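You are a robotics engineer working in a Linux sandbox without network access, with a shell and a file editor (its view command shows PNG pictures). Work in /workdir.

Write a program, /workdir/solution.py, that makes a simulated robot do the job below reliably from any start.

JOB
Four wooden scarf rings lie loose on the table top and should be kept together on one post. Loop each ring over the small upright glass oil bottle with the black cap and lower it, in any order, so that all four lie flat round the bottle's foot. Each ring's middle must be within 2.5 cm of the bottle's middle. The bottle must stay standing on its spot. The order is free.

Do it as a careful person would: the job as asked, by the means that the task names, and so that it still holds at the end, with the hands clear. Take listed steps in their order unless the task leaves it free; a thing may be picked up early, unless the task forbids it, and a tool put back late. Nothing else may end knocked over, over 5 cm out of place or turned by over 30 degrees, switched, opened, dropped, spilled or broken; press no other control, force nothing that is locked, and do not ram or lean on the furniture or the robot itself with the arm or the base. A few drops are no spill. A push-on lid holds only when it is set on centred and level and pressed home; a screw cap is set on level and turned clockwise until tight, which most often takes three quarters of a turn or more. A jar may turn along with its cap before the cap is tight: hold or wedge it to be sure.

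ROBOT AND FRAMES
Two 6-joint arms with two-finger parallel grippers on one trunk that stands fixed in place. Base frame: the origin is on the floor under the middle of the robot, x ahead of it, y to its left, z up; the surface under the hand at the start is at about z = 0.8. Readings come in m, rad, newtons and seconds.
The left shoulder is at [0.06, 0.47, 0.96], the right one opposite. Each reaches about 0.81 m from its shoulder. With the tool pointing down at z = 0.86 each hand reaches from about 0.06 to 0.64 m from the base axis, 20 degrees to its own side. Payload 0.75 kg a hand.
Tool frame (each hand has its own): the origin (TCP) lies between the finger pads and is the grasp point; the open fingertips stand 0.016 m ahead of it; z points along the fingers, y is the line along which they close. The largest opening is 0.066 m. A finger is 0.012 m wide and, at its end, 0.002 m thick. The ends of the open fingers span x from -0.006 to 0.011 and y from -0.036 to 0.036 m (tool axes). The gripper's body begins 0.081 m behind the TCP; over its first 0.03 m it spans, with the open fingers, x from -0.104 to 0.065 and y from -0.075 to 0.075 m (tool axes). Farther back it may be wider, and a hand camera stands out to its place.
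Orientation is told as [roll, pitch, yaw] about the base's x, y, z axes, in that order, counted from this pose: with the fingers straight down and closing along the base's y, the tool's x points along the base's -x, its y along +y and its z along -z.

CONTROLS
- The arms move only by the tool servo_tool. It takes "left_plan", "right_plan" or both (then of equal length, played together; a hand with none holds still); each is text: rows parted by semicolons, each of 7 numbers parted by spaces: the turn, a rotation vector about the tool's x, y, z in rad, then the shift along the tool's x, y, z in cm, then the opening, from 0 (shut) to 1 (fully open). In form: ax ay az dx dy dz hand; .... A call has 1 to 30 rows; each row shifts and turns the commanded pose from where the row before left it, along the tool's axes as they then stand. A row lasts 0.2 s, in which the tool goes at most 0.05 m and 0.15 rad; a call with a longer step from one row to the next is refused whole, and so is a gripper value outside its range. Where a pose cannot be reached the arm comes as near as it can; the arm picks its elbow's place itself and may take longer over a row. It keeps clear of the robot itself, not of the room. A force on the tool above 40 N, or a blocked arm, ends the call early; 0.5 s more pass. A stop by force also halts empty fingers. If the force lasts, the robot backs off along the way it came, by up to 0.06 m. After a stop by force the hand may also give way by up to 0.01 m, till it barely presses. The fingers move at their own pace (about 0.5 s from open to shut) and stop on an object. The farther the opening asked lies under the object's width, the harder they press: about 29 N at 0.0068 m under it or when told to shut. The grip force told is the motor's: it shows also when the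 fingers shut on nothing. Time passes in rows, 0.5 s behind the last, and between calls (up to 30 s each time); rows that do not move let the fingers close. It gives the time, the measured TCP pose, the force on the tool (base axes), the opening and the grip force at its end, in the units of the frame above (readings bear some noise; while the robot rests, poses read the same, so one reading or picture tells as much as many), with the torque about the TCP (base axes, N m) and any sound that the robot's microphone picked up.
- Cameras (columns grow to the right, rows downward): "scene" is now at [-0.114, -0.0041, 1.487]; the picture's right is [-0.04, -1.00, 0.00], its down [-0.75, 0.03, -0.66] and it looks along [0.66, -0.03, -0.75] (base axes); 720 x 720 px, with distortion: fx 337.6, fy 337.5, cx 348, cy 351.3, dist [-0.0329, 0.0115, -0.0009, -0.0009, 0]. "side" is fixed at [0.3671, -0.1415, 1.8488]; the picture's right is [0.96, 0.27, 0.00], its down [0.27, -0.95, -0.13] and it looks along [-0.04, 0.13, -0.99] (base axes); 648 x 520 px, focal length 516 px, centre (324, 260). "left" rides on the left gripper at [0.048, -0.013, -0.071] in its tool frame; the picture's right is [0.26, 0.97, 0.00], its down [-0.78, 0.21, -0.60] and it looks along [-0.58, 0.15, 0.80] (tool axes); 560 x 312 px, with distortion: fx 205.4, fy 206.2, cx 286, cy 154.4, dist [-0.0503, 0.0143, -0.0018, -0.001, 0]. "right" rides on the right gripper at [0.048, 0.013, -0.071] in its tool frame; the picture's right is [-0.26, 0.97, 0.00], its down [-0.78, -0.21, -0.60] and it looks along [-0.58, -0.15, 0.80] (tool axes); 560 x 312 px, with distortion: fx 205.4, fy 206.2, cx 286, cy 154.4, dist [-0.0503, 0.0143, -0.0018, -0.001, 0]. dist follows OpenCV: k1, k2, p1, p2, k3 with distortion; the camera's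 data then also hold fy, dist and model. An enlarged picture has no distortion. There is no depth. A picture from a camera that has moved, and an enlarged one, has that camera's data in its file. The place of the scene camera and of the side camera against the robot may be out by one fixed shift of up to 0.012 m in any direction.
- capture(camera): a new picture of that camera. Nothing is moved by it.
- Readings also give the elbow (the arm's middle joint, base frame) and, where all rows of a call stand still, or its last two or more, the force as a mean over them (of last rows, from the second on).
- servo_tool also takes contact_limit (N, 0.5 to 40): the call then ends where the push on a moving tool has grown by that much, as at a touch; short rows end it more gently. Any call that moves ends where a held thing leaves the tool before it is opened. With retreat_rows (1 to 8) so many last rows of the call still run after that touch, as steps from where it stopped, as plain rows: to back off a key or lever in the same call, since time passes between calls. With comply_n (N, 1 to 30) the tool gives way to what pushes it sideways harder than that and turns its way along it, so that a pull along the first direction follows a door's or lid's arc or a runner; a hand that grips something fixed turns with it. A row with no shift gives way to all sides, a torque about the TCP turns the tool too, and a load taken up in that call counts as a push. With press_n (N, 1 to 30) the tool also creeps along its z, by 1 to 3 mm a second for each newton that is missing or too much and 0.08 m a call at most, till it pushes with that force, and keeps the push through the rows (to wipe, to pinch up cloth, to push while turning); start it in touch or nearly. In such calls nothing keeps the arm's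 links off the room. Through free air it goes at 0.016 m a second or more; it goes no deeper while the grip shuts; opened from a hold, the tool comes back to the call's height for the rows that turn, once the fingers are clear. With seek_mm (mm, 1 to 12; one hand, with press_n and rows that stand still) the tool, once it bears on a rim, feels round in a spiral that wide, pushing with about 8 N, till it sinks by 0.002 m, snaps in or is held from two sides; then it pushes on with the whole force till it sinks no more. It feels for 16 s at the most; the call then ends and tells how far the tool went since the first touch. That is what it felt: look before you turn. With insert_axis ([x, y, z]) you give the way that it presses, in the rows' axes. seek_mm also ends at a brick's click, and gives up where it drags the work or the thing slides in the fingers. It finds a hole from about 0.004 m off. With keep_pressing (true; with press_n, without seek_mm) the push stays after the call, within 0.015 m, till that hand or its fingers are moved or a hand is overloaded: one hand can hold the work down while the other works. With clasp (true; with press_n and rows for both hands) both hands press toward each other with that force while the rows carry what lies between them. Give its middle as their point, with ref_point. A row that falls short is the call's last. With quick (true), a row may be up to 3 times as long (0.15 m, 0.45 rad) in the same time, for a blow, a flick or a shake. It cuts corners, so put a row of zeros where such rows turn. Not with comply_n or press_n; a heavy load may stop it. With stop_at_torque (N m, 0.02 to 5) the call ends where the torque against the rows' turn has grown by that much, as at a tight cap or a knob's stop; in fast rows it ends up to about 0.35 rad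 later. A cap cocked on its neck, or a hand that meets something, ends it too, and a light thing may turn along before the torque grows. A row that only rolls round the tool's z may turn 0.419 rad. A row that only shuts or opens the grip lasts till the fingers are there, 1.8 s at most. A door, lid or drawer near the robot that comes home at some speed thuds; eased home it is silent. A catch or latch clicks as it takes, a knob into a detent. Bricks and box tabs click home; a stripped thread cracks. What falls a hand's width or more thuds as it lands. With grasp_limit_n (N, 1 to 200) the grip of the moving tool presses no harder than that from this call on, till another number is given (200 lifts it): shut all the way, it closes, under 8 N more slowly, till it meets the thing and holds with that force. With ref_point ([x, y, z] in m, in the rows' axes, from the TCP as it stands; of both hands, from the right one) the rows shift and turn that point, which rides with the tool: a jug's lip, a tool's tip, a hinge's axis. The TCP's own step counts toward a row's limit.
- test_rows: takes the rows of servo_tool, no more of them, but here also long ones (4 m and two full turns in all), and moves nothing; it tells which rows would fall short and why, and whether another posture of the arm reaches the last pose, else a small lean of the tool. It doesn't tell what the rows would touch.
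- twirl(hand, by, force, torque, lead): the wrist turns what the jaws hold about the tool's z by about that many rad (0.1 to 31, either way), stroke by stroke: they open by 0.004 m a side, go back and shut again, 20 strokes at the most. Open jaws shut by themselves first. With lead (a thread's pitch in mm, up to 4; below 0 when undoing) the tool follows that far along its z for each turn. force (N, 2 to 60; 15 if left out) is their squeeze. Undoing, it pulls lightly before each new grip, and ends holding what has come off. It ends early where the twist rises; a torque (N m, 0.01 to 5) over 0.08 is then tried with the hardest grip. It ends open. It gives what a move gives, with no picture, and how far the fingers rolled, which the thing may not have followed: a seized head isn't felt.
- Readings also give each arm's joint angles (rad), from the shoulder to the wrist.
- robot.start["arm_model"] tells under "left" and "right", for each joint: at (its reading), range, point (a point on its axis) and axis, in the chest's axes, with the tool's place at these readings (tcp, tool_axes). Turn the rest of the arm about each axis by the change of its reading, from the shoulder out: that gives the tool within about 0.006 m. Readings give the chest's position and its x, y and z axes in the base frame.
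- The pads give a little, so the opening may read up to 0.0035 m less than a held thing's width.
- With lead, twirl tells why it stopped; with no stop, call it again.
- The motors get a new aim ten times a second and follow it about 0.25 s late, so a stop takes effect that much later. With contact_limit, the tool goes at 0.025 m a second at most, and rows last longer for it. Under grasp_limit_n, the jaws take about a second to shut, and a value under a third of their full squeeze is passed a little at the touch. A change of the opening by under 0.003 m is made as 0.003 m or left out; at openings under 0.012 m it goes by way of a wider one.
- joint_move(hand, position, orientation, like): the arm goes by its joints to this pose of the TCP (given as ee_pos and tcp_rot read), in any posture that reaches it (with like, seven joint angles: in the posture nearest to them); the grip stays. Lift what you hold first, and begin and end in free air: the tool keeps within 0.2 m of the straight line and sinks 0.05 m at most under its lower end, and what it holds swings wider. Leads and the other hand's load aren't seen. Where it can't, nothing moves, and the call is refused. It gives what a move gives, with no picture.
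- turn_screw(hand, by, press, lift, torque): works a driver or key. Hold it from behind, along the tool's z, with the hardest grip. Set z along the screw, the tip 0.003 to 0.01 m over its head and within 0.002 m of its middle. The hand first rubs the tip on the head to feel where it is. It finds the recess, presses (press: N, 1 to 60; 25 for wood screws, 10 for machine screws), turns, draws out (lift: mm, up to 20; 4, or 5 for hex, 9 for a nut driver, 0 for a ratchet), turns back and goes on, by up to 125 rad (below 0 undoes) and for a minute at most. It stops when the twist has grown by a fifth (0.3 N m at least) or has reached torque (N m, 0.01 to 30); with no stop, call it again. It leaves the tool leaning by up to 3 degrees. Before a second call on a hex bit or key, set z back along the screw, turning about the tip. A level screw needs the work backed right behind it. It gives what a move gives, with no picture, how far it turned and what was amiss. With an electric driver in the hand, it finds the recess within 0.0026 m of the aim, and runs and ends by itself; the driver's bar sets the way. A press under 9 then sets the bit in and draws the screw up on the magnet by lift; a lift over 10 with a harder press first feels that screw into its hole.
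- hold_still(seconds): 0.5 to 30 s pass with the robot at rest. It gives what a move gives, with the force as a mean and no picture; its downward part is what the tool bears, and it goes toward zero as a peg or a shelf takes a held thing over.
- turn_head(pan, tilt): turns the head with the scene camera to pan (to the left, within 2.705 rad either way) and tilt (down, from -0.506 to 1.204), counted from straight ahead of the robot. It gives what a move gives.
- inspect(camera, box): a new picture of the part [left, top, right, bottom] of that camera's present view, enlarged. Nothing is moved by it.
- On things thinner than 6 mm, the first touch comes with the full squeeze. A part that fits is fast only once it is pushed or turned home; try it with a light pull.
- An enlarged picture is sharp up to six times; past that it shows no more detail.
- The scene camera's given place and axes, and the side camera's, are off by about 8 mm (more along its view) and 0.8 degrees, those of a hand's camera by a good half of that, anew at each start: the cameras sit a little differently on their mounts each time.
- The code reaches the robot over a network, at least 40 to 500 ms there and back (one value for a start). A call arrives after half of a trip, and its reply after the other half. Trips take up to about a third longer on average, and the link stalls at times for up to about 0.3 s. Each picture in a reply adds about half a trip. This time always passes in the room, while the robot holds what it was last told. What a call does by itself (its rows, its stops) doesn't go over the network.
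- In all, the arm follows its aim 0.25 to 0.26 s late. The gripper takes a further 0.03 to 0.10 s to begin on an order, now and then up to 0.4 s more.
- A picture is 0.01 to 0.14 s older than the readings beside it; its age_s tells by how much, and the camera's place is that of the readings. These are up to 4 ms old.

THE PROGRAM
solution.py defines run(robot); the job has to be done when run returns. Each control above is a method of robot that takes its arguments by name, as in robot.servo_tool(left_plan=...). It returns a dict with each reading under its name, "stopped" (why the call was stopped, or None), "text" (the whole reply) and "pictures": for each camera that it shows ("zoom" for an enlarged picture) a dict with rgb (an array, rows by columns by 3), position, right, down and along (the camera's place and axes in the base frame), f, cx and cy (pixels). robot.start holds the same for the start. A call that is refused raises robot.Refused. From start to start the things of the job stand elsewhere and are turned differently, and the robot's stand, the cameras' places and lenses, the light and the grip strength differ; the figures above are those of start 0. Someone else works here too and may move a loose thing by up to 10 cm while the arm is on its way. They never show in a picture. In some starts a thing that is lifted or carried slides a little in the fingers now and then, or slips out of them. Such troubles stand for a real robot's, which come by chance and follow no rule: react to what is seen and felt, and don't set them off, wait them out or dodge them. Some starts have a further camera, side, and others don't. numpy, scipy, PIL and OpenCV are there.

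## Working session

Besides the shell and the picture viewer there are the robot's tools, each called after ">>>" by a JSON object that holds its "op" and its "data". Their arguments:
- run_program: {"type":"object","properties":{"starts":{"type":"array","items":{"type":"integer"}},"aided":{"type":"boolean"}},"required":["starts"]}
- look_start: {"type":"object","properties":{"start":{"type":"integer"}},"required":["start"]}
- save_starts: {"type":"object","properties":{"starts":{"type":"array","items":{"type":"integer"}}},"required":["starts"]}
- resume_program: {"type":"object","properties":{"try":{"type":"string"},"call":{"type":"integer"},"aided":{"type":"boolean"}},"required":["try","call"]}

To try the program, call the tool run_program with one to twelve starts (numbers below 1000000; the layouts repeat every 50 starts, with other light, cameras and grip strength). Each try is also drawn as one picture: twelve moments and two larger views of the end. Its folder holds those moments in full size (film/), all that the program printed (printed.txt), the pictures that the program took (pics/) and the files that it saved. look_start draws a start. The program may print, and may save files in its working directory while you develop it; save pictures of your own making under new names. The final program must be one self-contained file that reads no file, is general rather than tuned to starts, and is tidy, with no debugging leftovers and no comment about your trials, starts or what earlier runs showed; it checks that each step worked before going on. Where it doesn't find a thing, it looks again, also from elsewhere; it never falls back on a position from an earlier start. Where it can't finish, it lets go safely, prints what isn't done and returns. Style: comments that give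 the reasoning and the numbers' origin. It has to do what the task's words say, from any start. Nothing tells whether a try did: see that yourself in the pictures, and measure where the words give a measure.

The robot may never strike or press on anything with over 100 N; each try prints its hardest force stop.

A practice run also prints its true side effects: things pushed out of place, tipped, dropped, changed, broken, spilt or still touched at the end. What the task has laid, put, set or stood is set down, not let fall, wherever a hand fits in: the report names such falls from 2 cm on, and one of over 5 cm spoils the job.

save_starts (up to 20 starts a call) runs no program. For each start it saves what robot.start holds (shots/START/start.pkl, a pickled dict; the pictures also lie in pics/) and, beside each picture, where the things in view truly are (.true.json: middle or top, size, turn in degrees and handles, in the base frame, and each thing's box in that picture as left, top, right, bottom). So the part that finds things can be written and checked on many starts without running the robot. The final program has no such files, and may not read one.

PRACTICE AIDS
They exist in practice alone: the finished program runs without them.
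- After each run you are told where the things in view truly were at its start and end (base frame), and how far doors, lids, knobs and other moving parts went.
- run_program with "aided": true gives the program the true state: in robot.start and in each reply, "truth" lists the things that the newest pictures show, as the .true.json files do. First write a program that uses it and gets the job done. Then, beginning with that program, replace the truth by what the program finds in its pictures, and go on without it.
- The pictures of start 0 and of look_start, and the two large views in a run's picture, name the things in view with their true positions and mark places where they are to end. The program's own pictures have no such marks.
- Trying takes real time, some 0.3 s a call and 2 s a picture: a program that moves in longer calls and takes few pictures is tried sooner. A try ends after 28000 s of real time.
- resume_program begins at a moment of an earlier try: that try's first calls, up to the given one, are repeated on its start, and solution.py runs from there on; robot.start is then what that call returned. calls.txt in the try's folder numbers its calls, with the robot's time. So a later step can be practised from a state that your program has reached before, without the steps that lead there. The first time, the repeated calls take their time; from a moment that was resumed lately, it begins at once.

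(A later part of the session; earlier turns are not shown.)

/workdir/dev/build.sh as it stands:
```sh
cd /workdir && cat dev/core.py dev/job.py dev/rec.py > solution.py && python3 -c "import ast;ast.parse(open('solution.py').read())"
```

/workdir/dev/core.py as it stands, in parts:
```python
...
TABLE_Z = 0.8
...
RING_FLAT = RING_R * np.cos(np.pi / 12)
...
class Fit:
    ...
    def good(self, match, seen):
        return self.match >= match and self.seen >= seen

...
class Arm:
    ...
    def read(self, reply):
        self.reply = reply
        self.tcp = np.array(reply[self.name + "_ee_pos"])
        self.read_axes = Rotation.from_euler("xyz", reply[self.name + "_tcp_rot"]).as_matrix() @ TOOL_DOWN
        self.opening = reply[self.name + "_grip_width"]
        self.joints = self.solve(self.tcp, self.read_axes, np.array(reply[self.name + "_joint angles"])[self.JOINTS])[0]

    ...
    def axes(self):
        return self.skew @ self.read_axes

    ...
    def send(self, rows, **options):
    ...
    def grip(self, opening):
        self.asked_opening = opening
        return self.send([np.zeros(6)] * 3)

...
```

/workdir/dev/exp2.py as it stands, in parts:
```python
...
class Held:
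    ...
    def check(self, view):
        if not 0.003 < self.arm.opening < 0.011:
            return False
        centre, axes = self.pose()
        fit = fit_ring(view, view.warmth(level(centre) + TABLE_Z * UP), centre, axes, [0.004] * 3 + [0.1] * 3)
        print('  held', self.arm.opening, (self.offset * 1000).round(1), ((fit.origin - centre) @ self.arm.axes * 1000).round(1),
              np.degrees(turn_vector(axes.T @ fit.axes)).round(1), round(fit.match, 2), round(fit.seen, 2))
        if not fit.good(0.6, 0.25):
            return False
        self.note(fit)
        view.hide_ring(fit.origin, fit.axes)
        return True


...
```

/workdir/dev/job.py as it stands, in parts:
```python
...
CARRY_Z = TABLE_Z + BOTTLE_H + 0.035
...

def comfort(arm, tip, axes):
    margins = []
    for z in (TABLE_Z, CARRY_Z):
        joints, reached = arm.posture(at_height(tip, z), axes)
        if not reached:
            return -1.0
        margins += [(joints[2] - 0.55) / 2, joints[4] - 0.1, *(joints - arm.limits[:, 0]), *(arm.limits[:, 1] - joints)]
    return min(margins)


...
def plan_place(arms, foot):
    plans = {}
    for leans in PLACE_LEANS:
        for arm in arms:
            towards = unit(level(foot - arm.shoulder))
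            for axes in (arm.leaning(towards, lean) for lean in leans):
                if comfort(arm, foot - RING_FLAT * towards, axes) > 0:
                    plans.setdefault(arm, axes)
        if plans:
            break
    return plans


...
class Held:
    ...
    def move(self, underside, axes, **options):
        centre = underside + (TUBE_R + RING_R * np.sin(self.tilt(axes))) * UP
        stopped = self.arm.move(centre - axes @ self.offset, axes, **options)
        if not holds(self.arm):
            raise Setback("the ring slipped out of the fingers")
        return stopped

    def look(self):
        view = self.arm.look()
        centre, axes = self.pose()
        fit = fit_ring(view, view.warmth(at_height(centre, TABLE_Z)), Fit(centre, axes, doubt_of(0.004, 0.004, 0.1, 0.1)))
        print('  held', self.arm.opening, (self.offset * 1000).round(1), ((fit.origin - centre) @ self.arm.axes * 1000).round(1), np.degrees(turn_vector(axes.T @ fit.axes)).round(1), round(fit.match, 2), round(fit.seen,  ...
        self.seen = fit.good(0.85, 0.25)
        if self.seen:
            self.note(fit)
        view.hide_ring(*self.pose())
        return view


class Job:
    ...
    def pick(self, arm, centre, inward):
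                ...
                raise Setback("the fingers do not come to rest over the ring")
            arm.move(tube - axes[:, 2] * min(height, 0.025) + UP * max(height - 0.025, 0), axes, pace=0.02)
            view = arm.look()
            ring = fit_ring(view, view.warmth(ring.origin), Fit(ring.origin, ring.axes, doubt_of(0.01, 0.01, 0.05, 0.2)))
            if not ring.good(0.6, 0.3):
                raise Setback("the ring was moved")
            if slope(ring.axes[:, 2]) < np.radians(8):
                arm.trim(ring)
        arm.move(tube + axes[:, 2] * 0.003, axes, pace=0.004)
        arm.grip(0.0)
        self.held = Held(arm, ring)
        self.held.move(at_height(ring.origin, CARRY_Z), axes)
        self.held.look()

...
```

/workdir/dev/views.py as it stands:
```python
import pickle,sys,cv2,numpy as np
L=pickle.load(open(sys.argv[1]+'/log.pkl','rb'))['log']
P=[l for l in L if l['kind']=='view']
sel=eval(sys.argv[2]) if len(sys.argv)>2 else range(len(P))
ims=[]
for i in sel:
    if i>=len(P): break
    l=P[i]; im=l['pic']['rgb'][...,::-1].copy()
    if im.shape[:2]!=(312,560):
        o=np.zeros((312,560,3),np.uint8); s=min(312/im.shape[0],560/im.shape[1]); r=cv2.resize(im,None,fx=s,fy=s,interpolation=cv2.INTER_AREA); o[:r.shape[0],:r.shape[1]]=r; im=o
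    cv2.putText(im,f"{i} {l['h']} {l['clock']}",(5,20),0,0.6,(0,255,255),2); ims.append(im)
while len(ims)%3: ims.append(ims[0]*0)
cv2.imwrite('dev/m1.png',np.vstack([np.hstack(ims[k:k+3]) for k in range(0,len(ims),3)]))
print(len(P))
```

>>> {"op": "run_program", "data": {"starts": [11,12,13,14,15,16,17,18,19,20], "aided": true}}

```text
start 11: the program ran to its end; ended at 332 s after 230 calls; force stops 0; side effects: none; picture: runs/013_start11/film.png
truly, at the start (base frame, m): wooden scarf ring middle [0.485, 0.219, 0.803], turned -176.0 degrees; sorting table top [0.855, 0.475, 0.8], turned -90.0 degrees; wooden scarf ring middle [0.575, -0.067, 0.803], turned -104.0 degrees; wooden scarf ring middle [0.341, -0.191, 0.803], turned 50.0 degrees; wooden scarf ring middle [0.342, 0.058, 0.803], turned 74.0 degrees; lid middle [0.525, 0.07, 0.874], turned -90.0 degrees; oil dropper bottle middle [0.525, 0.07, 0.84], turned -90.0 degrees; right table drawer middle [0.438, -0.062, 0.676], slid to 0.0 (shut 0.0, open 0.3)
truly, at the end (base frame, m): wooden scarf ring middle [0.525, 0.071, 0.803], turned -176.0 degrees; sorting table top [0.855, 0.475, 0.8], turned -90.0 degrees; wooden scarf ring middle [0.575, -0.067, 0.803], turned -104.0 degrees; wooden scarf ring middle [0.525, 0.071, 0.817], turned 92.0 degrees; wooden scarf ring middle [0.526, 0.07, 0.81], turned 94.0 degrees; middle table drawer middle [0.439, 0.475, 0.676], slid to 0.0 (shut 0.0, open 0.3)
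truly, parts that move: right table drawer slides from 0 (shut) to 300 (open) mm: 0 at the start, 0 to 0 on the way, 0 at the end; middle table drawer slides from 0 (shut) to 300 (open) mm: 0 at the start, 0 to 0 on the way, 0 at the end
Setback: the ring slipped out of the fingers
Setback: the ring cannot be reached from here
Setback: the ring cannot be reached from here
Setback: the ring cannot be reached from here
Setback: the ring cannot be reached from here
Setback: the ring cannot be reached from here
Setback: the ring cannot be reached from here
Setback: the ring cannot be reached from here
Setback: the ring cannot be reached from here
Setback: the ring cannot be reached from here
Setback: the ring cannot be reached from here
Setback: the ring cannot be reached from here
too many rounds
TILTS [0, 0, 0, 0]

start 12: the program ran to its end; ended at 245 s after 146 calls; force stops 0; side effects: none; picture: runs/013_start12/film.png
truly, at the start (base frame, m): wooden scarf ring middle [0.431, 0.185, 0.803], turned 36.0 degrees; sorting table top [0.855, 0.375, 0.8], turned -90.0 degrees; wooden scarf ring middle [0.566, -0.131, 0.803], turned 152.0 degrees; wooden scarf ring middle [0.43, -0.139, 0.803], turned 77.0 degrees; wooden scarf ring middle [0.402, 0.074, 0.803], turned 18.0 degrees; lid middle [0.525, -0.03, 0.874], turned -90.0 degrees; oil dropper bottle middle [0.525, -0.03, 0.84], turned -90.0 degrees; right table drawer middle [0.438, -0.162, 0.676], slid to 0.0 (shut 0.0, open 0.3); middle table drawer middle [0.438, 0.375, 0.676], slid to 0.0 (shut 0.0, open 0.3)
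truly, at the end (base frame, m): wooden scarf ring middle [0.526, -0.03, 0.803], turned 25.0 degrees; sorting table top [0.855, 0.375, 0.8], turned -90.0 degrees; wooden scarf ring middle [0.527, -0.031, 0.824], turned 120.0 degrees; wooden scarf ring middle [0.525, -0.029, 0.817], turned 27.0 degrees; wooden scarf ring middle [0.525, -0.031, 0.81], turned 84.0 degrees; middle table drawer middle [0.438, 0.375, 0.676], slid to 0.0 (shut 0.0, open 0.3)
truly, parts that move: right table drawer slides from 0 (shut) to 300 (open) mm: 0 at the start, 0 to 0 on the way, 0 at the end; middle table drawer slides from 0 (shut) to 300 (open) mm: 0 at the start, 0 to 0 on the way, 0 at the end
None
TILTS [0, 0, 0, 0]

start 13: the program ran to its end; ended at 198 s after 148 calls; force stops 0; side effects: none; picture: runs/013_start13/film.png
truly, at the start (base frame, m): wooden scarf ring middle [0.572, 0.246, 0.803], turned 122.0 degrees; sorting table top [0.805, 0.475, 0.8], turned -90.0 degrees; wooden scarf ring middle [0.424, -0.214, 0.803], turned -117.0 degrees; wooden scarf ring middle [0.294, -0.041, 0.803], turned -38.0 degrees; wooden scarf ring middle [0.249, 0.11, 0.803], turned 94.0 degrees; lid middle [0.475, 0.07, 0.874], turned -90.0 degrees; oil dropper bottle middle [0.475, 0.07, 0.84], turned -90.0 degrees; left table drawer middle [0.389, 1.012, 0.676], slid to 0.0 (shut 0.0, open 0.3)
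truly, at the end (base frame, m): wooden scarf ring middle [0.476, 0.07, 0.824], turned 88.0 degrees; sorting table top [0.805, 0.475, 0.8], turned -90.0 degrees; wooden scarf ring middle [0.477, 0.071, 0.81], turned -112.0 degrees; wooden scarf ring middle [0.476, 0.069, 0.817], turned -56.0 degrees; wooden scarf ring middle [0.478, 0.07, 0.803], turned 119.0 degrees; lid middle [0.475, 0.07, 0.874], turned -90.0 degrees
truly, parts that move: left table drawer slides from 0 (shut) to 300 (open) mm: 0 at the start, 0 to 0 on the way, 0 at the end; middle table drawer slides from 0 (shut) to 300 (open) mm: 0 at the start, 0 to 0 on the way, 0 at the end
None
TILTS [0, 0, 0, 0]

start 14: the program ran to its end; ended at 250 s after 162 calls; force stops 0; side effects: none; picture: runs/013_start14/film.png
truly, at the start (base frame, m): wooden scarf ring middle [0.566, 0.222, 0.803], turned -80.0 degrees; sorting table top [0.855, 0.475, 0.8], turned -90.0 degrees; wooden scarf ring middle [0.487, -0.212, 0.803], turned 85.0 degrees; wooden scarf ring middle [0.377, -0.093, 0.803], turned -126.0 degrees; wooden scarf ring middle [0.327, 0.137, 0.803], turned -29.0 degrees; lid middle [0.525, 0.07, 0.874], turned -90.0 degrees; oil dropper bottle middle [0.525, 0.07, 0.84], turned -90.0 degrees; right table drawer middle [0.438, -0.062, 0.676], slid to 0.0 (shut 0.0, open 0.3)
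truly, at the end (base frame, m): wooden scarf ring middle [0.525, 0.07, 0.81], turned -88.0 degrees; sorting table top [0.855, 0.475, 0.8], turned -90.0 degrees; wooden scarf ring middle [0.525, 0.071, 0.824], turned 122.0 degrees; wooden scarf ring middle [0.524, 0.071, 0.817], turned -117.0 degrees; wooden scarf ring middle [0.526, 0.069, 0.803], turned -26.0 degrees; middle table drawer middle [0.438, 0.475, 0.676], slid to 0.0 (shut 0.0, open 0.3)
truly, parts that move: right table drawer slides from 0 (shut) to 300 (open) mm: 0 at the start, 0 to 0 on the way, 0 at the end; middle table drawer slides from 0 (shut) to 300 (open) mm: 0 at the start, 0 to 0 on the way, 0 at the end
None
TILTS [0, 0, 0, 0]

start 15: the program ran to its end; ended at 217 s after 146 calls; force stops 0; side effects: none; picture: runs/013_start15/film.png
truly, at the start (base frame, m): wooden scarf ring middle [0.495, 0.236, 0.803], turned -21.0 degrees; sorting table top [0.805, 0.425, 0.8], turned -90.0 degrees; wooden scarf ring middle [0.313, -0.256, 0.803], turned -29.0 degrees; wooden scarf ring middle [0.466, -0.147, 0.803], turned -48.0 degrees; wooden scarf ring middle [0.337, 0.07, 0.803], turned -135.0 degrees; lid middle [0.475, 0.02, 0.874], turned -90.0 degrees; oil dropper bottle middle [0.475, 0.02, 0.84], turned -90.0 degrees
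truly, at the end (base frame, m): wooden scarf ring middle [0.476, 0.02, 0.817], turned -37.0 degrees; sorting table top [0.805, 0.425, 0.8], turned -90.0 degrees; wooden scarf ring middle [0.475, 0.02, 0.803], turned -27.0 degrees; wooden scarf ring middle [0.477, 0.02, 0.824], turned -26.0 degrees; wooden scarf ring middle [0.475, 0.02, 0.81], turned -125.0 degrees
None
TILTS [0, 0, 0, 0]

start 16: the program ran to its end; ended at 191 s after 144 calls; force stops 0; side effects: none; picture: runs/013_start16/film.png
truly, at the start (base frame, m): wooden scarf ring middle [0.489, 0.15, 0.803], turned -44.0 degrees; sorting table top [0.805, 0.475, 0.8], turned -90.0 degrees; wooden scarf ring middle [0.495, -0.189, 0.803], turned 146.0 degrees; wooden scarf ring middle [0.322, -0.184, 0.803], turned -179.0 degrees; wooden scarf ring middle [0.34, 0.072, 0.803], turned 97.0 degrees; lid middle [0.475, 0.07, 0.874], turned -90.0 degrees; oil dropper bottle middle [0.475, 0.07, 0.84], turned -90.0 degrees
truly, at the end (base frame, m): wooden scarf ring middle [0.476, 0.07, 0.824], turned -28.0 degrees; sorting table top [0.805, 0.475, 0.8], turned -90.0 degrees; wooden scarf ring middle [0.475, 0.07, 0.817], turned 155.0 degrees; wooden scarf ring middle [0.477, 0.069, 0.803], turned -177.0 degrees; wooden scarf ring middle [0.476, 0.071, 0.81], turned 92.0 degrees
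None
TILTS [0, 0, 0, 0]

start 17: the program ran to its end; ended at 209 s after 158 calls; force stops 0; side effects: none; picture: runs/013_start17/film.png
truly, at the start (base frame, m): wooden scarf ring middle [0.574, 0.209, 0.803], turned 130.0 degrees; sorting table top [0.855, 0.375, 0.8], turned -90.0 degrees; wooden scarf ring middle [0.433, -0.222, 0.803], turned 87.0 degrees; wooden scarf ring middle [0.321, -0.144, 0.803], turned -159.0 degrees; wooden scarf ring middle [0.331, 0.079, 0.803], turned 176.0 degrees; lid middle [0.525, -0.03, 0.874], turned -90.0 degrees; oil dropper bottle middle [0.525, -0.03, 0.84], turned -90.0 degrees; right table drawer middle [0.438, -0.162, 0.676], slid to 0.0 (shut 0.0, open 0.3); left table drawer middle [0.438, 0.912, 0.676], slid to 0.0 (shut 0.0, open 0.3)
truly, at the end (base frame, m): wooden scarf ring middle [0.526, -0.03, 0.803], turned 174.0 degrees; sorting table top [0.855, 0.375, 0.8], turned -90.0 degrees; wooden scarf ring middle [0.528, -0.031, 0.81], turned 88.0 degrees; wooden scarf ring middle [0.524, -0.027, 0.824], turned 116.0 degrees; wooden scarf ring middle [0.527, -0.027, 0.817], turned 176.0 degrees; middle table drawer middle [0.438, 0.375, 0.676], slid to 0.0 (shut 0.0, open 0.3)
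truly, parts that move: right table drawer slides from 0 (shut) to 300 (open) mm: 0 at the start, 0 to 0 on the way, 0 at the end; left table drawer slides from 0 (shut) to 300 (open) mm: 0 at the start, 0 to 0 on the way, 0 at the end; middle table drawer slides from 0 (shut) to 300 (open) mm: 0 at the start, 0 to 0 on the way, 0 at the end
None
TILTS [0, 0, 0, 0]

start 18: the program ran to its end; ended at 190 s after 144 calls; force stops 0; side effects: none; picture: runs/013_start18/film.png
truly, at the start (base frame, m): wooden scarf ring middle [0.403, 0.354, 0.803], turned 45.0 degrees; sorting table top [0.805, 0.475, 0.8], turned -90.0 degrees; wooden scarf ring middle [0.52, -0.07, 0.803], turned -7.0 degrees; wooden scarf ring middle [0.294, -0.154, 0.803], turned -166.0 degrees; wooden scarf ring middle [0.329, 0.155, 0.803], turned 100.0 degrees; lid middle [0.475, 0.07, 0.874], turned -90.0 degrees; oil dropper bottle middle [0.475, 0.07, 0.84], turned -90.0 degrees; right table drawer middle [0.388, -0.062, 0.676], slid to 0.0 (shut 0.0, open 0.3)
truly, at the end (base frame, m): wooden scarf ring middle [0.477, 0.068, 0.803], turned 30.0 degrees; sorting table top [0.805, 0.475, 0.8], turned -90.0 degrees; wooden scarf ring middle [0.478, 0.069, 0.824], turned 6.0 degrees; wooden scarf ring middle [0.478, 0.071, 0.81], turned -175.0 degrees; wooden scarf ring middle [0.478, 0.07, 0.817], turned 121.0 degrees; middle table drawer middle [0.389, 0.475, 0.676], slid to 0.0 (shut 0.0, open 0.3)
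truly, parts that move: right table drawer slides from 0 (shut) to 300 (open) mm: 0 at the start, 0 to 0 on the way, 0 at the end; middle table drawer slides from 0 (shut) to 300 (open) mm: 0 at the start, 0 to 0 on the way, 0 at the end
None
TILTS [0, 0, 0, 0]

start 19: the program ran to its end; ended at 196 s after 145 calls; force stops 0; side effects: none; picture: runs/013_start19/film.png
truly, at the start (base frame, m): wooden scarf ring middle [0.457, 0.233, 0.803], turned -168.0 degrees; sorting table top [0.805, 0.375, 0.8], turned -90.0 degrees; wooden scarf ring middle [0.562, -0.265, 0.803], turned 74.0 degrees; wooden scarf ring middle [0.297, -0.045, 0.803], turned 138.0 degrees; wooden scarf ring middle [0.242, 0.107, 0.803], turned 34.0 degrees; lid middle [0.475, -0.03, 0.874], turned -90.0 degrees; oil dropper bottle middle [0.475, -0.03, 0.84], turned -90.0 degrees
truly, at the end (base frame, m): wooden scarf ring middle [0.474, -0.028, 0.81], turned 172.0 degrees; sorting table top [0.805, 0.375, 0.8], turned -90.0 degrees; wooden scarf ring middle [0.477, -0.028, 0.817], turned 117.0 degrees; wooden scarf ring middle [0.474, -0.03, 0.824], turned 90.0 degrees; wooden scarf ring middle [0.474, -0.032, 0.803], turned 51.0 degrees; square scarf middle [0.718, 0.59, 0.814], its own corners [[0.471, 0.833, 0.814], [0.477, 0.352, 0.814], [0.963, 0.343, 0.815], [0.965, 0.838, 0.814]], 97% lying open; pressing mat middle [0.717, 0.59, 0.806], turned -90.0 degrees
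truly, parts that move: middle table drawer slides from 0 (shut) to 300 (open) mm: 0 at the start, 0 to 0 on the way, 0 at the end
None
TILTS [0, 0, 0, 0]

start 20: the program ran to its end; ended at 192 s after 145 calls; force stops 1, the hardest at 40 N; side effects: none; picture: runs/013_start20/film.png
truly, at the start (base frame, m): wooden scarf ring middle [0.298, 0.211, 0.803], turned -45.0 degrees; sorting table top [0.805, 0.475, 0.8], turned -90.0 degrees; wooden scarf ring middle [0.501, -0.206, 0.803], turned -77.0 degrees; wooden scarf ring middle [0.376, 0.067, 0.803], turned -94.0 degrees; wooden scarf ring middle [0.306, 0.324, 0.803], turned 112.0 degrees; lid middle [0.475, 0.07, 0.874], turned -90.0 degrees; oil dropper bottle middle [0.475, 0.07, 0.84], turned -90.0 degrees
truly, at the end (base frame, m): wooden scarf ring middle [0.476, 0.07, 0.81], turned -30.0 degrees; sorting table top [0.805, 0.475, 0.8], turned -90.0 degrees; wooden scarf ring middle [0.477, 0.07, 0.824], turned -56.0 degrees; wooden scarf ring middle [0.475, 0.071, 0.817], turned -119.0 degrees; wooden scarf ring middle [0.476, 0.07, 0.803], turned 89.0 degrees
None
TILTS [0, 0, 0, 0]
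```

```bash
cd /workdir; grep -n -B14 -A3 'slipped' runs/013_start11/full.txt | cut -c1-235; grep -m1 -B4 'cannot be reached' runs/013_start11/full.txt | cut -c1-200; cat > dev/stops.py <<'E'
import pickle,sys,glob
for d in sorted(sum([glob.glob(f'runs/{p}*') for p in sys.argv[1:]],[])):
    L=pickle.load(open(d+'/log.pkl','rb'))['log']
    for l in L:
        if l['kind']=='call' and l['r'].get('stopped'):
            r=l['r']; h='left' if 'left_plan' in l['kw'] else 'right'
            print(d[5:],r['clock'],r['stopped'][:110],r[h+'_ee_pos'],len(l['kw'].get(h+'_plan','').split(';')))
E
python3 dev/stops.py 013
```

```text
159-    191.7 right to [ 0.5519 -0.0892  0.918 ] err [ 2.5  1.3 -7.9] [-0.9 -0.1 -0.3] q [ 0.66  0.87  0.68 -0.03  1.32  1.45] F [-24.5, -18.7, -4.2] w 0.0182 
160-  ring [ 0.5738 -0.0608  0.8036] 0.78 1.0 [ 12.9 -23.8 103.8]
161-    194.2 right to [ 0.5455 -0.0783  0.8628] err [-1.1 -2.6 -1.3] [-0.1  0.4  0.6] q [ 0.7   0.85  0.86 -0.09  1.15  1.72] F [-1.0, -2.3, 4.3] w 0.0182 
162-  ring [ 0.5709 -0.0562  0.8044] 0.83 0.88 [ 6.2 -6.4 57.7]
163-    196.1 right to [ 0.5426 -0.0738  0.8285] err [-0.3  0.2 -0. ] [-0.4 -0.  -0.3] q [ 0.73  0.91  0.88 -0.17  1.09  1.8 ] F [-2.6, -4.0, 4.2] w 0.0182 
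164-  ring [ 0.5714 -0.0566  0.8069] 0.87 0.65 [-1.1  0.7 22.6]
165-    198.0 right to [ 0.5467 -0.0722  0.8156] err [1.5 2.3 2.4] [ 0.2 -0.4 -0.3] q [ 0.72  0.96  0.81 -0.15  1.11  1.77] F [-20.3, -18.4, 0.5] w 0.0182 
166-  ring [ 0.572  -0.0572  0.8061] 0.91 0.6 [-1.7 -3.1 11.4]
167-    199.8 right to [ 0.5473 -0.0727  0.8148] err [-2.1 -2.7 -5.1] [-0.4  0.7  0.2] q [ 0.71  0.96  0.82 -0.13  1.11  1.76] F [-18.4, -16.3, 1.0] w 0.0182 
168-  ring [ 0.5715 -0.0578  0.8071] 0.91 0.52 [0.9 3.8 3.7]
169-    201.7 right to [ 0.5469 -0.0733  0.8158] err [ 1.6  0.1 -0.3] [ 0.2 -0.3 -0.1] q [ 0.71  0.96  0.81 -0.12  1.12  1.75] F [-17.4, -14.9, -2.7] w 0.0182 
170-  ring [ 0.5721 -0.0577  0.8071] 0.91 0.56 [ 0.5 -0.9  8.4]
171-    203.7 right to [ 0.5501 -0.0717  0.8042] err [-0.1  1.   5.1] [ 0.3 -0.4  0.1] q [ 0.71  0.99  0.77 -0.12  1.13  1.74] F [-22.6, -18.4, 2.1] w 0.0182 
172-    207.9 right to [ 0.5507 -0.0703  0.924 ] err [ 0.3 -1.3  1.9] [ 0.2 -0.2 -0.2] q [ 0.71  1.01  0.35 -0.1   1.54  1.7 ] F [-14.8, -13.6, -1.5] w 0.0 
173:Setback: the ring slipped out of the fingers
174-    212.0 right to [ 0.3799 -0.47    1.03  ] err [ 1.5 -0.9 -4.9] [1.1 0.3 0.4] q [ 0.01 -0.32  2.   -0.05  1.18  1.58] F [12.7, 1.8, 1.5] w 0.0 
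175-  scene bottle [0.5251 0.0695 0.8004] 0.7 0.88
176-  scene ring zoomed [ 0.5705 -0.0711  0.8034] 0.48 [np.float64(0.85)]
  scene ring zoomed [ 0.5705 -0.0711  0.8034] 0.48 [np.float64(0.85)]
  scene ring [ 0.5709 -0.0702  0.8038] 0.85 1.0
 == ring [ 0.571 -0.07   0.804] right False
    218.6 right to [ 0.5519 -0.0892  0.918 ] err [ 1.5 -2.1 -3.9] [-1.1 -0.1 -0.4] q [ 0.66  0.91  0.57 -0.05  1.42  1.45] F [-23.9, -19.9, -6.3] w 0.0179 
Setback: the ring cannot be reached from here
013_start20 83.0 stopped in row 1 (left hand): the force on the tool passed its limit at 40 N (the readings are from after the  [0.2853, 0.2345, 0.8185] 3
```

```bash
cd /workdir; grep -B8 -A3 -E '^ +8[0-4]\.[0-9] left' runs/013_start20/full.txt | tail -14| cut -c1-200; python3 - <<'E'
import pickle
L=pickle.load(open('runs/013_start11/log.pkl','rb'))['log']
P=[l for l in L if l['kind']=='view']
print([(i,l['clock']) for i,l in enumerate(P) if 190<l['clock']<220])
for l in L:
    if l['kind']=='call' and l['name']=='servo_tool' and 203<l['r']['clock']<208: r=l['r']; print(r['clock'],r['right_ee_pos'],r['right_grip_width'],r['right_grasp_force'],r['right_wrist_force'])
E
python3 dev/views.py runs/013_start11 "[40,41,42,43,44,45]"
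```

```text
  scene ring [ 0.4961 -0.211   0.8035] 0.85 1.0
 == ring [0.291 0.213 0.804] left True
     74.3 left to [0.272  0.2323 0.918 ] err [ 1.4  4.7 -0.3] [ 0.8 -0.7  0. ] q [ 0.84 -0.21  2.27 -0.05  0.83  1.69] F [-6.6, 8.7, -0.2] w 0.018 
  ring [0.2969 0.2074 0.8064] 0.99 1.0 [ -6.   18.8 110.7]
     76.8 left to [0.2806 0.2364 0.8651] err [-0.1 -1.9  1.2] [-0.2  0.3  0.2] q [ 0.75 -0.08  2.33  0.13  0.64  1.2 ] F [0.2, -2.9, 8.2] w 0.018 
  ring [0.295  0.2086 0.8047] 0.99 0.88 [-0.2 12.9 60.3]
     78.5 left to [0.2788 0.2377 0.8289] err [-0.4 -0.5 -0.6] [-0.  -0.   0.1] q [0.75 0.01 2.4  0.16 0.46 1.16] F [3.6, -0.1, 8.4] w 0.018 
  ring [0.295  0.2073 0.8041] 1.0 0.65 [ 0.2 -0.8 25.3]
     80.1 left to [0.2807 0.2327 0.8128] err [0.2 0.6 0.7] [ 0.2  0.2 -0.4] q [0.76 0.07 2.4  0.18 0.41 1.13] F [-7.8, 8.1, 5.0] w 0.018 
  ring [0.2949 0.2072 0.8042] 1.0 0.6 [ 0.7 -0.2  9.7]
     82.2 left to [0.2821 0.2299 0.8013] err [ 0.8 -0.7  2.7] [ 0.  -0.4  0.2] q [0.77 0.11 2.39 0.17 0.37 1.16] F [-11.9, 13.8, 18.9] w 0.0189 
     85.3 left to [0.2835 0.2288 0.9212] err [-3.7  3.  -0.3] [0.  0.2 0.1] q [ 0.76 -0.19  2.24  0.1   0.83  1.25] F [2.6, 0.0, -10.8] w 0.006 
  held 0.006 [  0.7 -23.7   5.8] [-0.1 -1.6 -0.2] [ 0.  -0.3 -0.9] 1.0 0.48
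     88.4 left to [0.4549 0.0833 0.9206] err [ 1.5  1.5 -1.2] [ 0.6  0.4 -0.1] q [ 0.77  0.44  1.44 -0.02  0.86  1.61] F [-13.8, 13.7, -2.3] w 0.006 
[(41, 191.7), (42, 194.2), (43, 196.1), (44, 198.0), (45, 199.8), (46, 201.7), (47, 218.6)]
203.7 [0.5489, -0.0767, 0.8243] 0.0182 0.0 [-22.6, -18.4, 2.1]
205.2 [0.5497, -0.0763, 0.8244] 0.0 18.0 [-6.0, -4.7, 2.0]
207.9 [0.55, -0.0776, 0.9409] 0.0 17.8 [-14.8, -13.6, -1.5]
58
```

View /workdir/dev/m1.png

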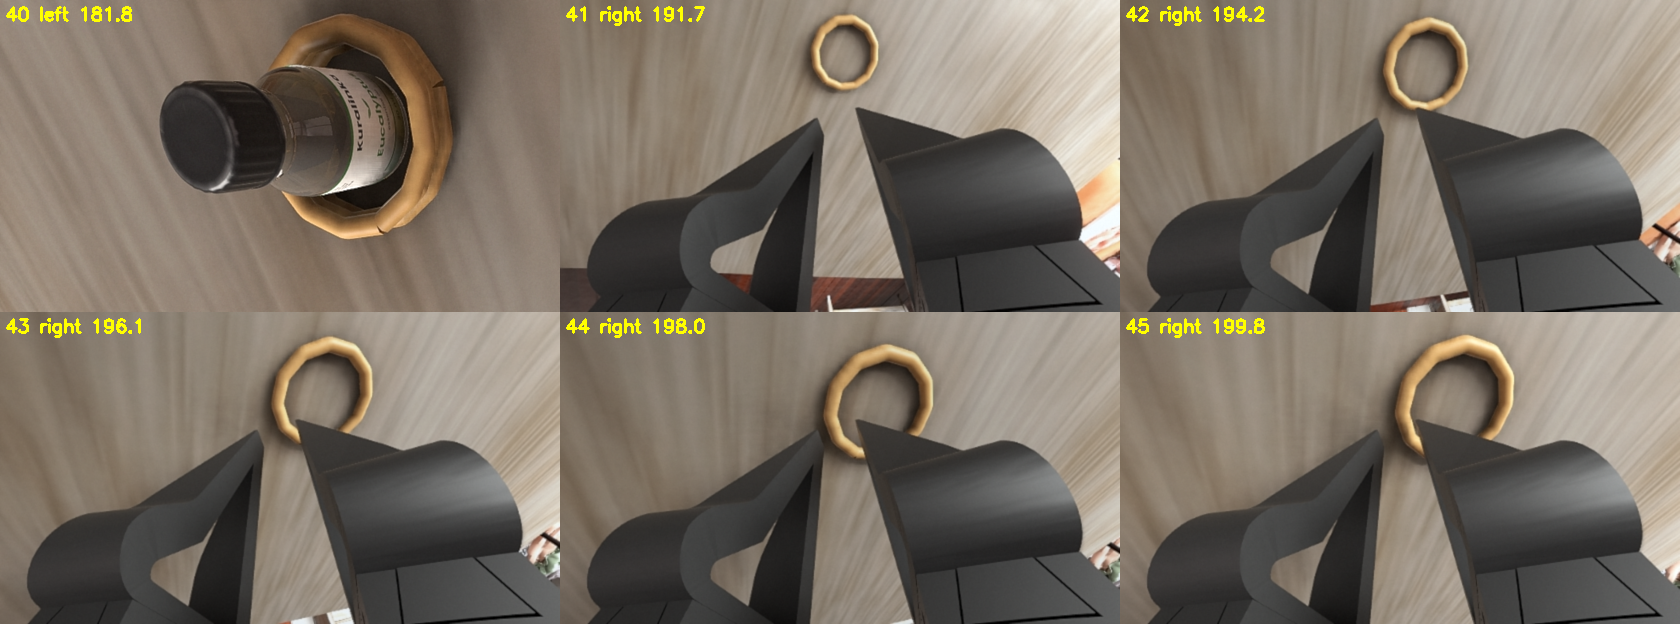

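```bash
cd /workdir; cat > dev/scan.py <<'E'
import sys,glob,re,numpy as np
for d in sorted(sum([glob.glob(f'runs/{p}*') for p in sys.argv[1:]],[])):
    lines=open(d+'/full.txt').read().split('\n'); n=0; out=[]; prev=None; cur=[]
    for l in lines:
        if '== ring' in l:
            n=0; tgt=np.array([float(x) for x in re.findall(r'-?\d+\.\d*',l)][:2]); first=True
            if prev is not None:
                for c in cur:
                    if min(np.linalg.norm(c-p) for p in prev)>0.012: out.append(f'new ring at {c}')
            prev=cur; cur=[]
        if l.startswith('  scene ring ['): cur.append(np.array([float(x) for x in re.findall(r'-?\d+\.\d*',l)][:2]))
        if l.startswith('  ring'):
            p=np.array([float(x) for x in re.findall(r'-?\d+\.\d*',l)][:2])
            if np.linalg.norm(p-tgt)>(0.022 if first else 0.012): out.append(f'jump {(1000*(p-tgt)).round()}')
            tgt=p; first=False
        if l.startswith('  held'):
            v=[float(x) for x in re.findall(r'-?\d+\.\d*',l)]; n+=1
            if n>1 and (np.linalg.norm(v[4:7])>1.8 or np.linalg.norm(v[7:10])>4): out.append(f'held#{n} {v[4:7]} {v[7:10]} m{v[10]}')
        if l.startswith('Setback'): out.append(l[9:])
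    if out: print(d[5:], '; '.join(out[:6]))
E
python3 dev/scan.py 012 013
```

```text
012_start5 new ring at [ 0.3276 -0.0019]; new ring at [0.4813 0.1316]; new ring at [ 0.5543 -0.248 ]
012_start6 held#2 [0.4, -0.6, 1.6] [-1.5, 4.8, -1.1] m0.99; new ring at [0.4023 0.1125]; new ring at [0.446  0.2203]; new ring at [ 0.4449 -0.3006]; held#2 [0.1, -0.7, 1.7] [-1.6, 4.7, -0.7] m0.99
012_start7 held#4 [-0.1, 0.4, 1.0] [3.1, 2.5, -0.4] m0.95; new ring at [ 0.3574 -0.1401]; new ring at [ 0.4484 -0.08  ]; new ring at [0.4535 0.1391]
012_start8 new ring at [0.3606 0.036 ]; new ring at [0.4132 0.1794]; new ring at [ 0.4688 -0.3203]
013_start11 new ring at [ 0.3116 -0.0097]; the ring slipped out of the fingers; the ring cannot be reached from here; the ring cannot be reached from here; the ring cannot be reached from here; the ring cannot be reached from here
013_start12 held#2 [-0.3, 0.5, 1.8] [2.2, 2.0, -1.5] m0.98; new ring at [0.3981 0.0708]; new ring at [ 0.4281 -0.146 ]; new ring at [ 0.5671 -0.1367]
013_start13 held#2 [0.3, -0.4, 1.0] [-3.6, 2.4, -1.1] m0.85; held#3 [0.4, -0.4, 0.9] [-3.4, 2.4, -0.8] m0.96; held#4 [0.3, -0.7, 1.0] [-2.6, 3.0, -0.8] m0.8; held#5 [0.4, -0.4, 0.6] [-3.9, 2.7, -0.9] m0.79; held#2 [1.4, -1.7, -0.3] [0.8, 0.6, -1.5] m0.94
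013_start14 new ring at [ 0.3709 -0.0963]; new ring at [ 0.4785 -0.2157]; new ring at [0.566  0.2205]; new ring at [ 0.3107 -0.0063]
013_start15 new ring at [0.3339 0.0727]; new ring at [0.4904 0.239 ]; new ring at [ 0.4673 -0.1453]
013_start16 new ring at [0.3391 0.0665]; new ring at [0.4871 0.1473]; new ring at [ 0.503  -0.1933]; held#6 [1.2, 1.2, -0.4] [-3.5, -3.4, 0.3] m0.65
013_start18 new ring at [ 0.2851 -0.1574]; new ring at [0.3223 0.1567]; new ring at [ 0.5201 -0.0728]
013_start19 new ring at [ 0.2978 -0.0456]; new ring at [0.4551 0.2283]; new ring at [ 0.56   -0.2602]
013_start20 held#2 [1.7, -1.5, 0.2] [0.3, 0.1, -1.1] m1.0
```

```bash
cd /workdir; grep -E '^( ==|  held|  release|  top)' runs/013_start13/full.txt | cut -c1-120 | sed -n 3,45p
```

```text
 == ring [0.245 0.108 0.804] left True
  held 0.0057 [  0.1 -25.2   5.5] [ 1.1 -0.3 -0.2] [-0.3 -0.5 -2.2] 1.0 0.48
  held 0.0057 [  1.2 -25.4   5.2] [-0.2 -0.1 -0.3] [ 0.4 -1.3 -0.5] 0.99 0.48
  held 0.0057 [  1.  -25.6   5. ] [-0.1 -0.1  0.1] [ 0.4 -0.7  0.2] 0.98 0.48
  held 0.0057 [  0.9 -25.7   5. ] [ 0.1  0.  -0.3] [0.2 0.2 0. ] 0.99 0.48
  held 0.0057 [  1.1 -25.7   4.7] [-0.   0.1 -0.3] [-0.2 -0.4  0.1] 0.95 0.48
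  held 0.0057 [  1.1 -25.6   4.5] [ 0.3 -0.  -0.1] [ 0.5  0.9 -0.4] 0.82 0.48
  release at [-0.8  0.3  7.9] [-18.3  18.6   1.6]
  top [-0.5  0.4  5.7] 2.9 0.97 0.71
 == ring [ 0.423 -0.221  0.803] right True
  held 0.0063 [ 1.6 25.1  6.2] [-0.8  0.7 -0.8] [-0.3  0.6 -0.4] 0.94 0.5
  held 0.0063 [ 0.8 25.8  5.4] [-0.  -0.2 -0.6] [-0.9 -0.1 -0.1] 0.94 0.48
  held 0.0061 [ 0.7 25.7  4.8] [ 0.1  0.1 -0.4] [-0.8  0.1  0. ] 0.97 0.48
  held 0.0061 [ 0.8 25.8  4.4] [ 0.1  0.  -0.5] [-0.8 -0.5  0.2] 0.83 0.48
  held 0.0061 [ 0.8 25.8  4.4] [ 0.2 -0.2 -0.6] [ 0.1  0.2 -0.1] 0.81 0.48
  held 0.0061 [ 0.8 25.8  4.4] [ 0.5 -0.2  0.2] [-0.1  0.3  0.8] 0.5 0.48
  release at [-0.3 -0.7 15.1] [-14.7 -21.5   8.5]
  top [-1.3 -1.3 16. ] 8.1 0.84 0.54
 == ring [ 0.291 -0.046  0.804] right True
  held 0.0061 [ 0.1 24.6  6.6] [-1.   0.8 -0.1] [ 0.1  1.  -1.9] 1.0 0.48
  held 0.0059 [-0.9 25.4  6.5] [ 0.3 -0.4  1. ] [-3.6  2.4 -1.1] 0.85 0.5
  held 0.0059 [-0.9 25.4  6.5] [ 0.4 -0.4  0.9] [-3.4  2.4 -0.8] 0.96 0.48
  held 0.0059 [-0.5 25.   7.4] [ 0.3 -0.7  1. ] [-2.6  3.  -0.8] 0.8 0.5
  held 0.0059 [-0.5 25.   7.4] [ 0.4 -0.4  0.6] [-3.9  2.7 -0.9] 0.79 0.5
  held 0.0059 [-0.5 25.   7.4] [ 0.6 -0.9  0.8] [-2.6  2.1 -1.4] 0.49 0.5
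  release at [-0.7 -1.2 18.9] [-16.7 -21.4  15.5]
  top [-2.5 -2.1 22.3] 7.8 0.7 0.54
 == ring [0.572 0.245 0.804] left True
  held 0.0061 [ -1.2 -23.8   7.1] [ 1.4 -1.9  0.4] [ 2.  -0.5 -1.4] 0.84 0.48
  held 0.0061 [ -1.2 -23.8   7.1] [ 1.4 -1.7 -0.3] [ 0.8  0.6 -1.5] 0.94 0.48
  held 0.0061 [  0.2 -25.5   6.8] [ 0.  -0.1 -0.3] [ 0.7  0.2 -0.3] 0.9 0.48
  held 0.0061 [  0.2 -25.5   6.5] [ 0.1 -0.1 -0.3] [ 0.3  0.7 -0. ] 0.9 0.48
  held 0.0061 [  0.3 -25.7   6.3] [-0.  -0.1 -0.2] [0.5 0.1 0.4] 0.83 0.48
  held 0.0061 [  0.3 -25.7   6.3] [ 0.  -0.4 -0.2] [ 0.6  0.7 -0.5] 0.65 0.5
  release at [ 0.   0.3 29.4] [-18.4  18.7  24.6]
  top [-0.9  1.1 26.5] 2.6 0.64 0.67
```

```bash
cd /workdir; python3 - <<'E'
s=open('dev/job.py').read()
def rep(a,b,cnt=1):
    global s
    assert s.count(a)==cnt,(a,s.count(a))
    s=s.replace(a,b)
rep('''def comfort(arm, tip, axes):
    margins = []
    for z in (TABLE_Z, CARRY_Z):
''','''def comfort(arm, tip, axes, raised_elbow=0.2):
    margins = []
    for z, elbow in ((TABLE_Z, 0.55), (CARRY_Z, raised_elbow)):
''')
rep('(joints[2] - 0.55) / 2','(joints[2] - elbow) / 2')
rep('comfort(arm, foot - RING_FLAT * towards, axes) > 0','comfort(arm, foot - RING_FLAT * towards, axes, 0.55) > 0')
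rep('''        arm.move(tube + axes[:, 2] * 0.003, axes, pace=0.004)
        arm.grip(0.0)
''','''        arm.move(tube, axes, pace=0.004)
        print('  touch0', ((arm.tip - tube) @ axes * 1000).round(1), arm.reply[arm.name + '_wrist_force'], arm.reply['clock'])  # dev
        arm.send([np.zeros(6)] * 5, press_n=2)
        print('  touch1', ((arm.tip - tube) @ axes * 1000).round(1), arm.reply[arm.name + '_wrist_force'], arm.reply['clock'], arm.reply['text'][:0])  # dev
        arm.grip(0.0)
        print('  touch2', ((arm.tip - tube) @ axes * 1000).round(1), arm.reply[arm.name + '_wrist_force'], arm.opening)  # dev
''')
rep('fit.good(0.85, 0.25)','fit.good(0.6, 0.25)')
open('dev/job.py','w').write(s)
E
sh dev/build.sh
```

```text
(no output)
```

>>> {"op": "run_program", "data": {"starts": [11,20], "aided": true}}

```text
start 11: the program ran to its end; ended at 277 s after 196 calls; force stops 0; side effects: none; picture: runs/014_start11/film.png
truly, at the start (base frame, m): wooden scarf ring middle [0.485, 0.219, 0.803], turned -176.0 degrees; sorting table top [0.855, 0.475, 0.8], turned -90.0 degrees; wooden scarf ring middle [0.575, -0.067, 0.803], turned -104.0 degrees; wooden scarf ring middle [0.341, -0.191, 0.803], turned 50.0 degrees; wooden scarf ring middle [0.342, 0.058, 0.803], turned 74.0 degrees; lid middle [0.525, 0.07, 0.874], turned -90.0 degrees; oil dropper bottle middle [0.525, 0.07, 0.84], turned -90.0 degrees; right table drawer middle [0.438, -0.062, 0.676], slid to 0.0 (shut 0.0, open 0.3)
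truly, at the end (base frame, m): wooden scarf ring middle [0.527, 0.07, 0.803], turned -177.0 degrees; sorting table top [0.855, 0.475, 0.8], turned -90.0 degrees; wooden scarf ring middle [0.528, 0.068, 0.824], turned -56.0 degrees; wooden scarf ring middle [0.526, 0.069, 0.817], turned 95.0 degrees; wooden scarf ring middle [0.528, 0.069, 0.81], turned 93.0 degrees; middle table drawer middle [0.439, 0.475, 0.676], slid to 0.0 (shut 0.0, open 0.3)
truly, parts that move: right table drawer slides from 0 (shut) to 300 (open) mm: 0 at the start, 0 to 0 on the way, 0 at the end; middle table drawer slides from 0 (shut) to 300 (open) mm: 0 at the start, 0 to 0 on the way, 0 at the end
None
TILTS [0, 0, 0, 0]

start 20: the program ran to its end; ended at 198 s after 149 calls; force stops 0; side effects: none; picture: runs/014_start20/film.png
truly, at the start (base frame, m): wooden scarf ring middle [0.298, 0.211, 0.803], turned -45.0 degrees; sorting table top [0.805, 0.475, 0.8], turned -90.0 degrees; wooden scarf ring middle [0.501, -0.206, 0.803], turned -77.0 degrees; wooden scarf ring middle [0.376, 0.067, 0.803], turned -94.0 degrees; wooden scarf ring middle [0.306, 0.324, 0.803], turned 112.0 degrees; lid middle [0.475, 0.07, 0.874], turned -90.0 degrees; oil dropper bottle middle [0.475, 0.07, 0.84], turned -90.0 degrees
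truly, at the end (base frame, m): wooden scarf ring middle [0.476, 0.07, 0.81], turned -30.0 degrees; sorting table top [0.805, 0.475, 0.8], turned -90.0 degrees; wooden scarf ring middle [0.476, 0.07, 0.824], turned -55.0 degrees; wooden scarf ring middle [0.476, 0.071, 0.817], turned -117.0 degrees; wooden scarf ring middle [0.476, 0.071, 0.803], turned 89.0 degrees
None
TILTS [0, 0, 0, 0]
```

```bash
cd /workdir; for s in 11 20; do grep -E -A3 '^  touch2' -B2 runs/014_start$s/full.txt | grep -E '^  (touch|held)' | cut -c1-100; done; python3 - <<'E'
import pickle
L=pickle.load(open('runs/014_start11/log.pkl','rb'))['log']
for l in L:
    if l['kind']=='call' and 'press_n' in l['kw']: print(l['r']['text'][:500]); break
E
```

```text
  touch0 [ 1.  -0.  -0.3] [-10.9, 6.2, 3.0] 32.5
  touch1 [ 0.8 -0.9  0.7] [-15.6, 9.3, 9.0] 34.2 
  touch2 [ 0.5 -1.8  2. ] [-9.3, 4.7, 7.2] 0.0061
  held 0.0061 [ -0.7 -24.1   5. ] [ 0.9 -1.5  0.3] [-0.4  0.  -2.1] 0.99 0.54
  touch0 [-0.2  0.  -0.6] [-7.2, 10.2, 2.9] 77.6
  touch1 [-0.1 -0.4  1.8] [-7.1, 11.7, 9.1] 79.3 
  touch2 [ 0.1 -1.4  2.9] [-6.5, 7.8, 5.8] 0.0061
  held 0.0061 [ -0.1 -24.5   4.3] [ 0.5 -1.   0.2] [-0.2 -0.  -1.1] 1.0 0.54
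  touch0 [2.2 0.4 1.4] [-8.7, -6.9, 2.6] 121.4
  touch1 [2.1 0.7 1.8] [-8.3, -7.1, 9.9] 123.1 
  touch2 [2.2 1.  2.6] [-6.8, -6.9, 9.1] 0.0068
  held 0.0065 [-2.3 24.9  4.6] [ 1.9  0.7 -0.3] [-0.1  1.1  0.4] 0.94 0.46
  touch0 [-0.8 -1.7 -0.7] [-5.9, 11.2, 2.6] 160.9
  touch1 [-0.9 -1.1  2. ] [-8.3, 16.9, 8.4] 162.6 
  touch2 [-0.6 -2.   3. ] [-5.1, 10.4, 6.4] 0.0065
  held 0.0065 [  0.5 -23.9   4. ] [-0.1 -1.5  0. ] [ 0.   0.3 -0.2] 1.0 0.54
  touch0 [-0.4  2.6  0.6] [-22.0, -18.4, 0.6] 204.9
  touch1 [-0.7  4.3  5.1] [-15.8, -12.3, 5.6] 206.6 
  touch2 [-0.8  5.5  6. ] [-21.0, -17.4, 3.4] 0.0065
  held 0.0061 [ 0.8 20.5  1. ] [-0.6  4.6  1. ] [-0.2  4.2 -1.7] 0.97 0.46
  touch0 [-0.1  0.1 -0.3] [-6.8, 13.7, 1.9] 245.2
  touch1 [-0.   0.6  2. ] [-8.6, 15.9, 8.2] 246.9 
  touch2 [-0.3 -1.1  2.9] [-6.3, 12.7, 6.5] 0.0065
  held 0.0065 [  0.2 -24.8   4.1] [ 0.3 -0.6  0.3] [-0.   0.  -1.2] 1.0 0.54
  touch0 [ 0.8 -0.7 -0.7] [2.5, -0.2, 9.5] 40.2
  touch1 [ 0.9 -0.7  0.4] [0.5, 0.5, 15.6] 41.9 
  touch2 [1.1 1.5 1.1] [-1.0, 2.8, 7.8] 0.006
  held 0.006 [ -1.1 -27.5   5.8] [ 1.2  2.3 -0.1] [ 0.  -0.5 -1.9] 1.0 0.48
  touch0 [ 0.3 -0.5  0.1] [-8.3, 8.2, 5.2] 83.1
  touch1 [ 0.3 -1.4  1.2] [-8.8, 10.5, 12.7] 84.7 
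  touch2 [ 0.1 -2.   1.9] [-7.5, 8.0, 10.1] 0.006
  held 0.006 [ -0.  -24.    5.1] [ 0.7 -1.3  0.1] [ 0.3 -0.3 -1.3] 1.0 0.48
  touch0 [-1.   0.2 -0.6] [-9.4, 15.7, 5.2] 125.3
  touch1 [-0.9 -0.3 -0.5] [-10.4, 14.4, 9.8] 126.9 
  touch2 [-0.  -2.   0.5] [-8.3, 15.5, 3.7] 0.0066
  held 0.0066 [  0.1 -23.9   6.5] [ 0.1 -1.3  0.1] [1.  0.  1.2] 0.86 0.5
  touch0 [-0.3  0.8  0.1] [-12.0, -5.9, 3.2] 165.8
  touch1 [-0.2  1.4  1.7] [-14.6, -8.1, 9.5] 167.5 
  touch2 [-0.3  2.5  2.8] [-10.6, -6.3, 6.1] 0.006
  held 0.006 [ 0.2 23.4  4.3] [-0.7  2.  -0.3] [-0.   0.7 -1.5] 1.0 0.48
clock: 34.2
left_ee_pos: [0.4642, 0.2413, 0.8179]
left_tcp_rot: [-0.239, -0.028, 0.763]
left_wrist_force: [-15.6, 9.3, 9.0]
left_mean force: [-13.2, 7.71, 6.72]
left_wrist_torque: [0.13, 0.42, -0.05]
left_grip_width: 0.0186
left_grasp_force: 1.3
left_joint angles: [0.494, 0.459, 0.0, 1.801, 0.079, 0.648, 1.196]
left_elbow: [0.2242, 0.3819, 1.2028]
right_ee_pos: [0.3742, -0.4762, 1.0433]
right_tcp_rot: [0.26, 0.014, -1.567]
right_wrist_force: [4.0, 0.1, -0.4]
right_mean force: [3.76, 0.1, -0.17]
```

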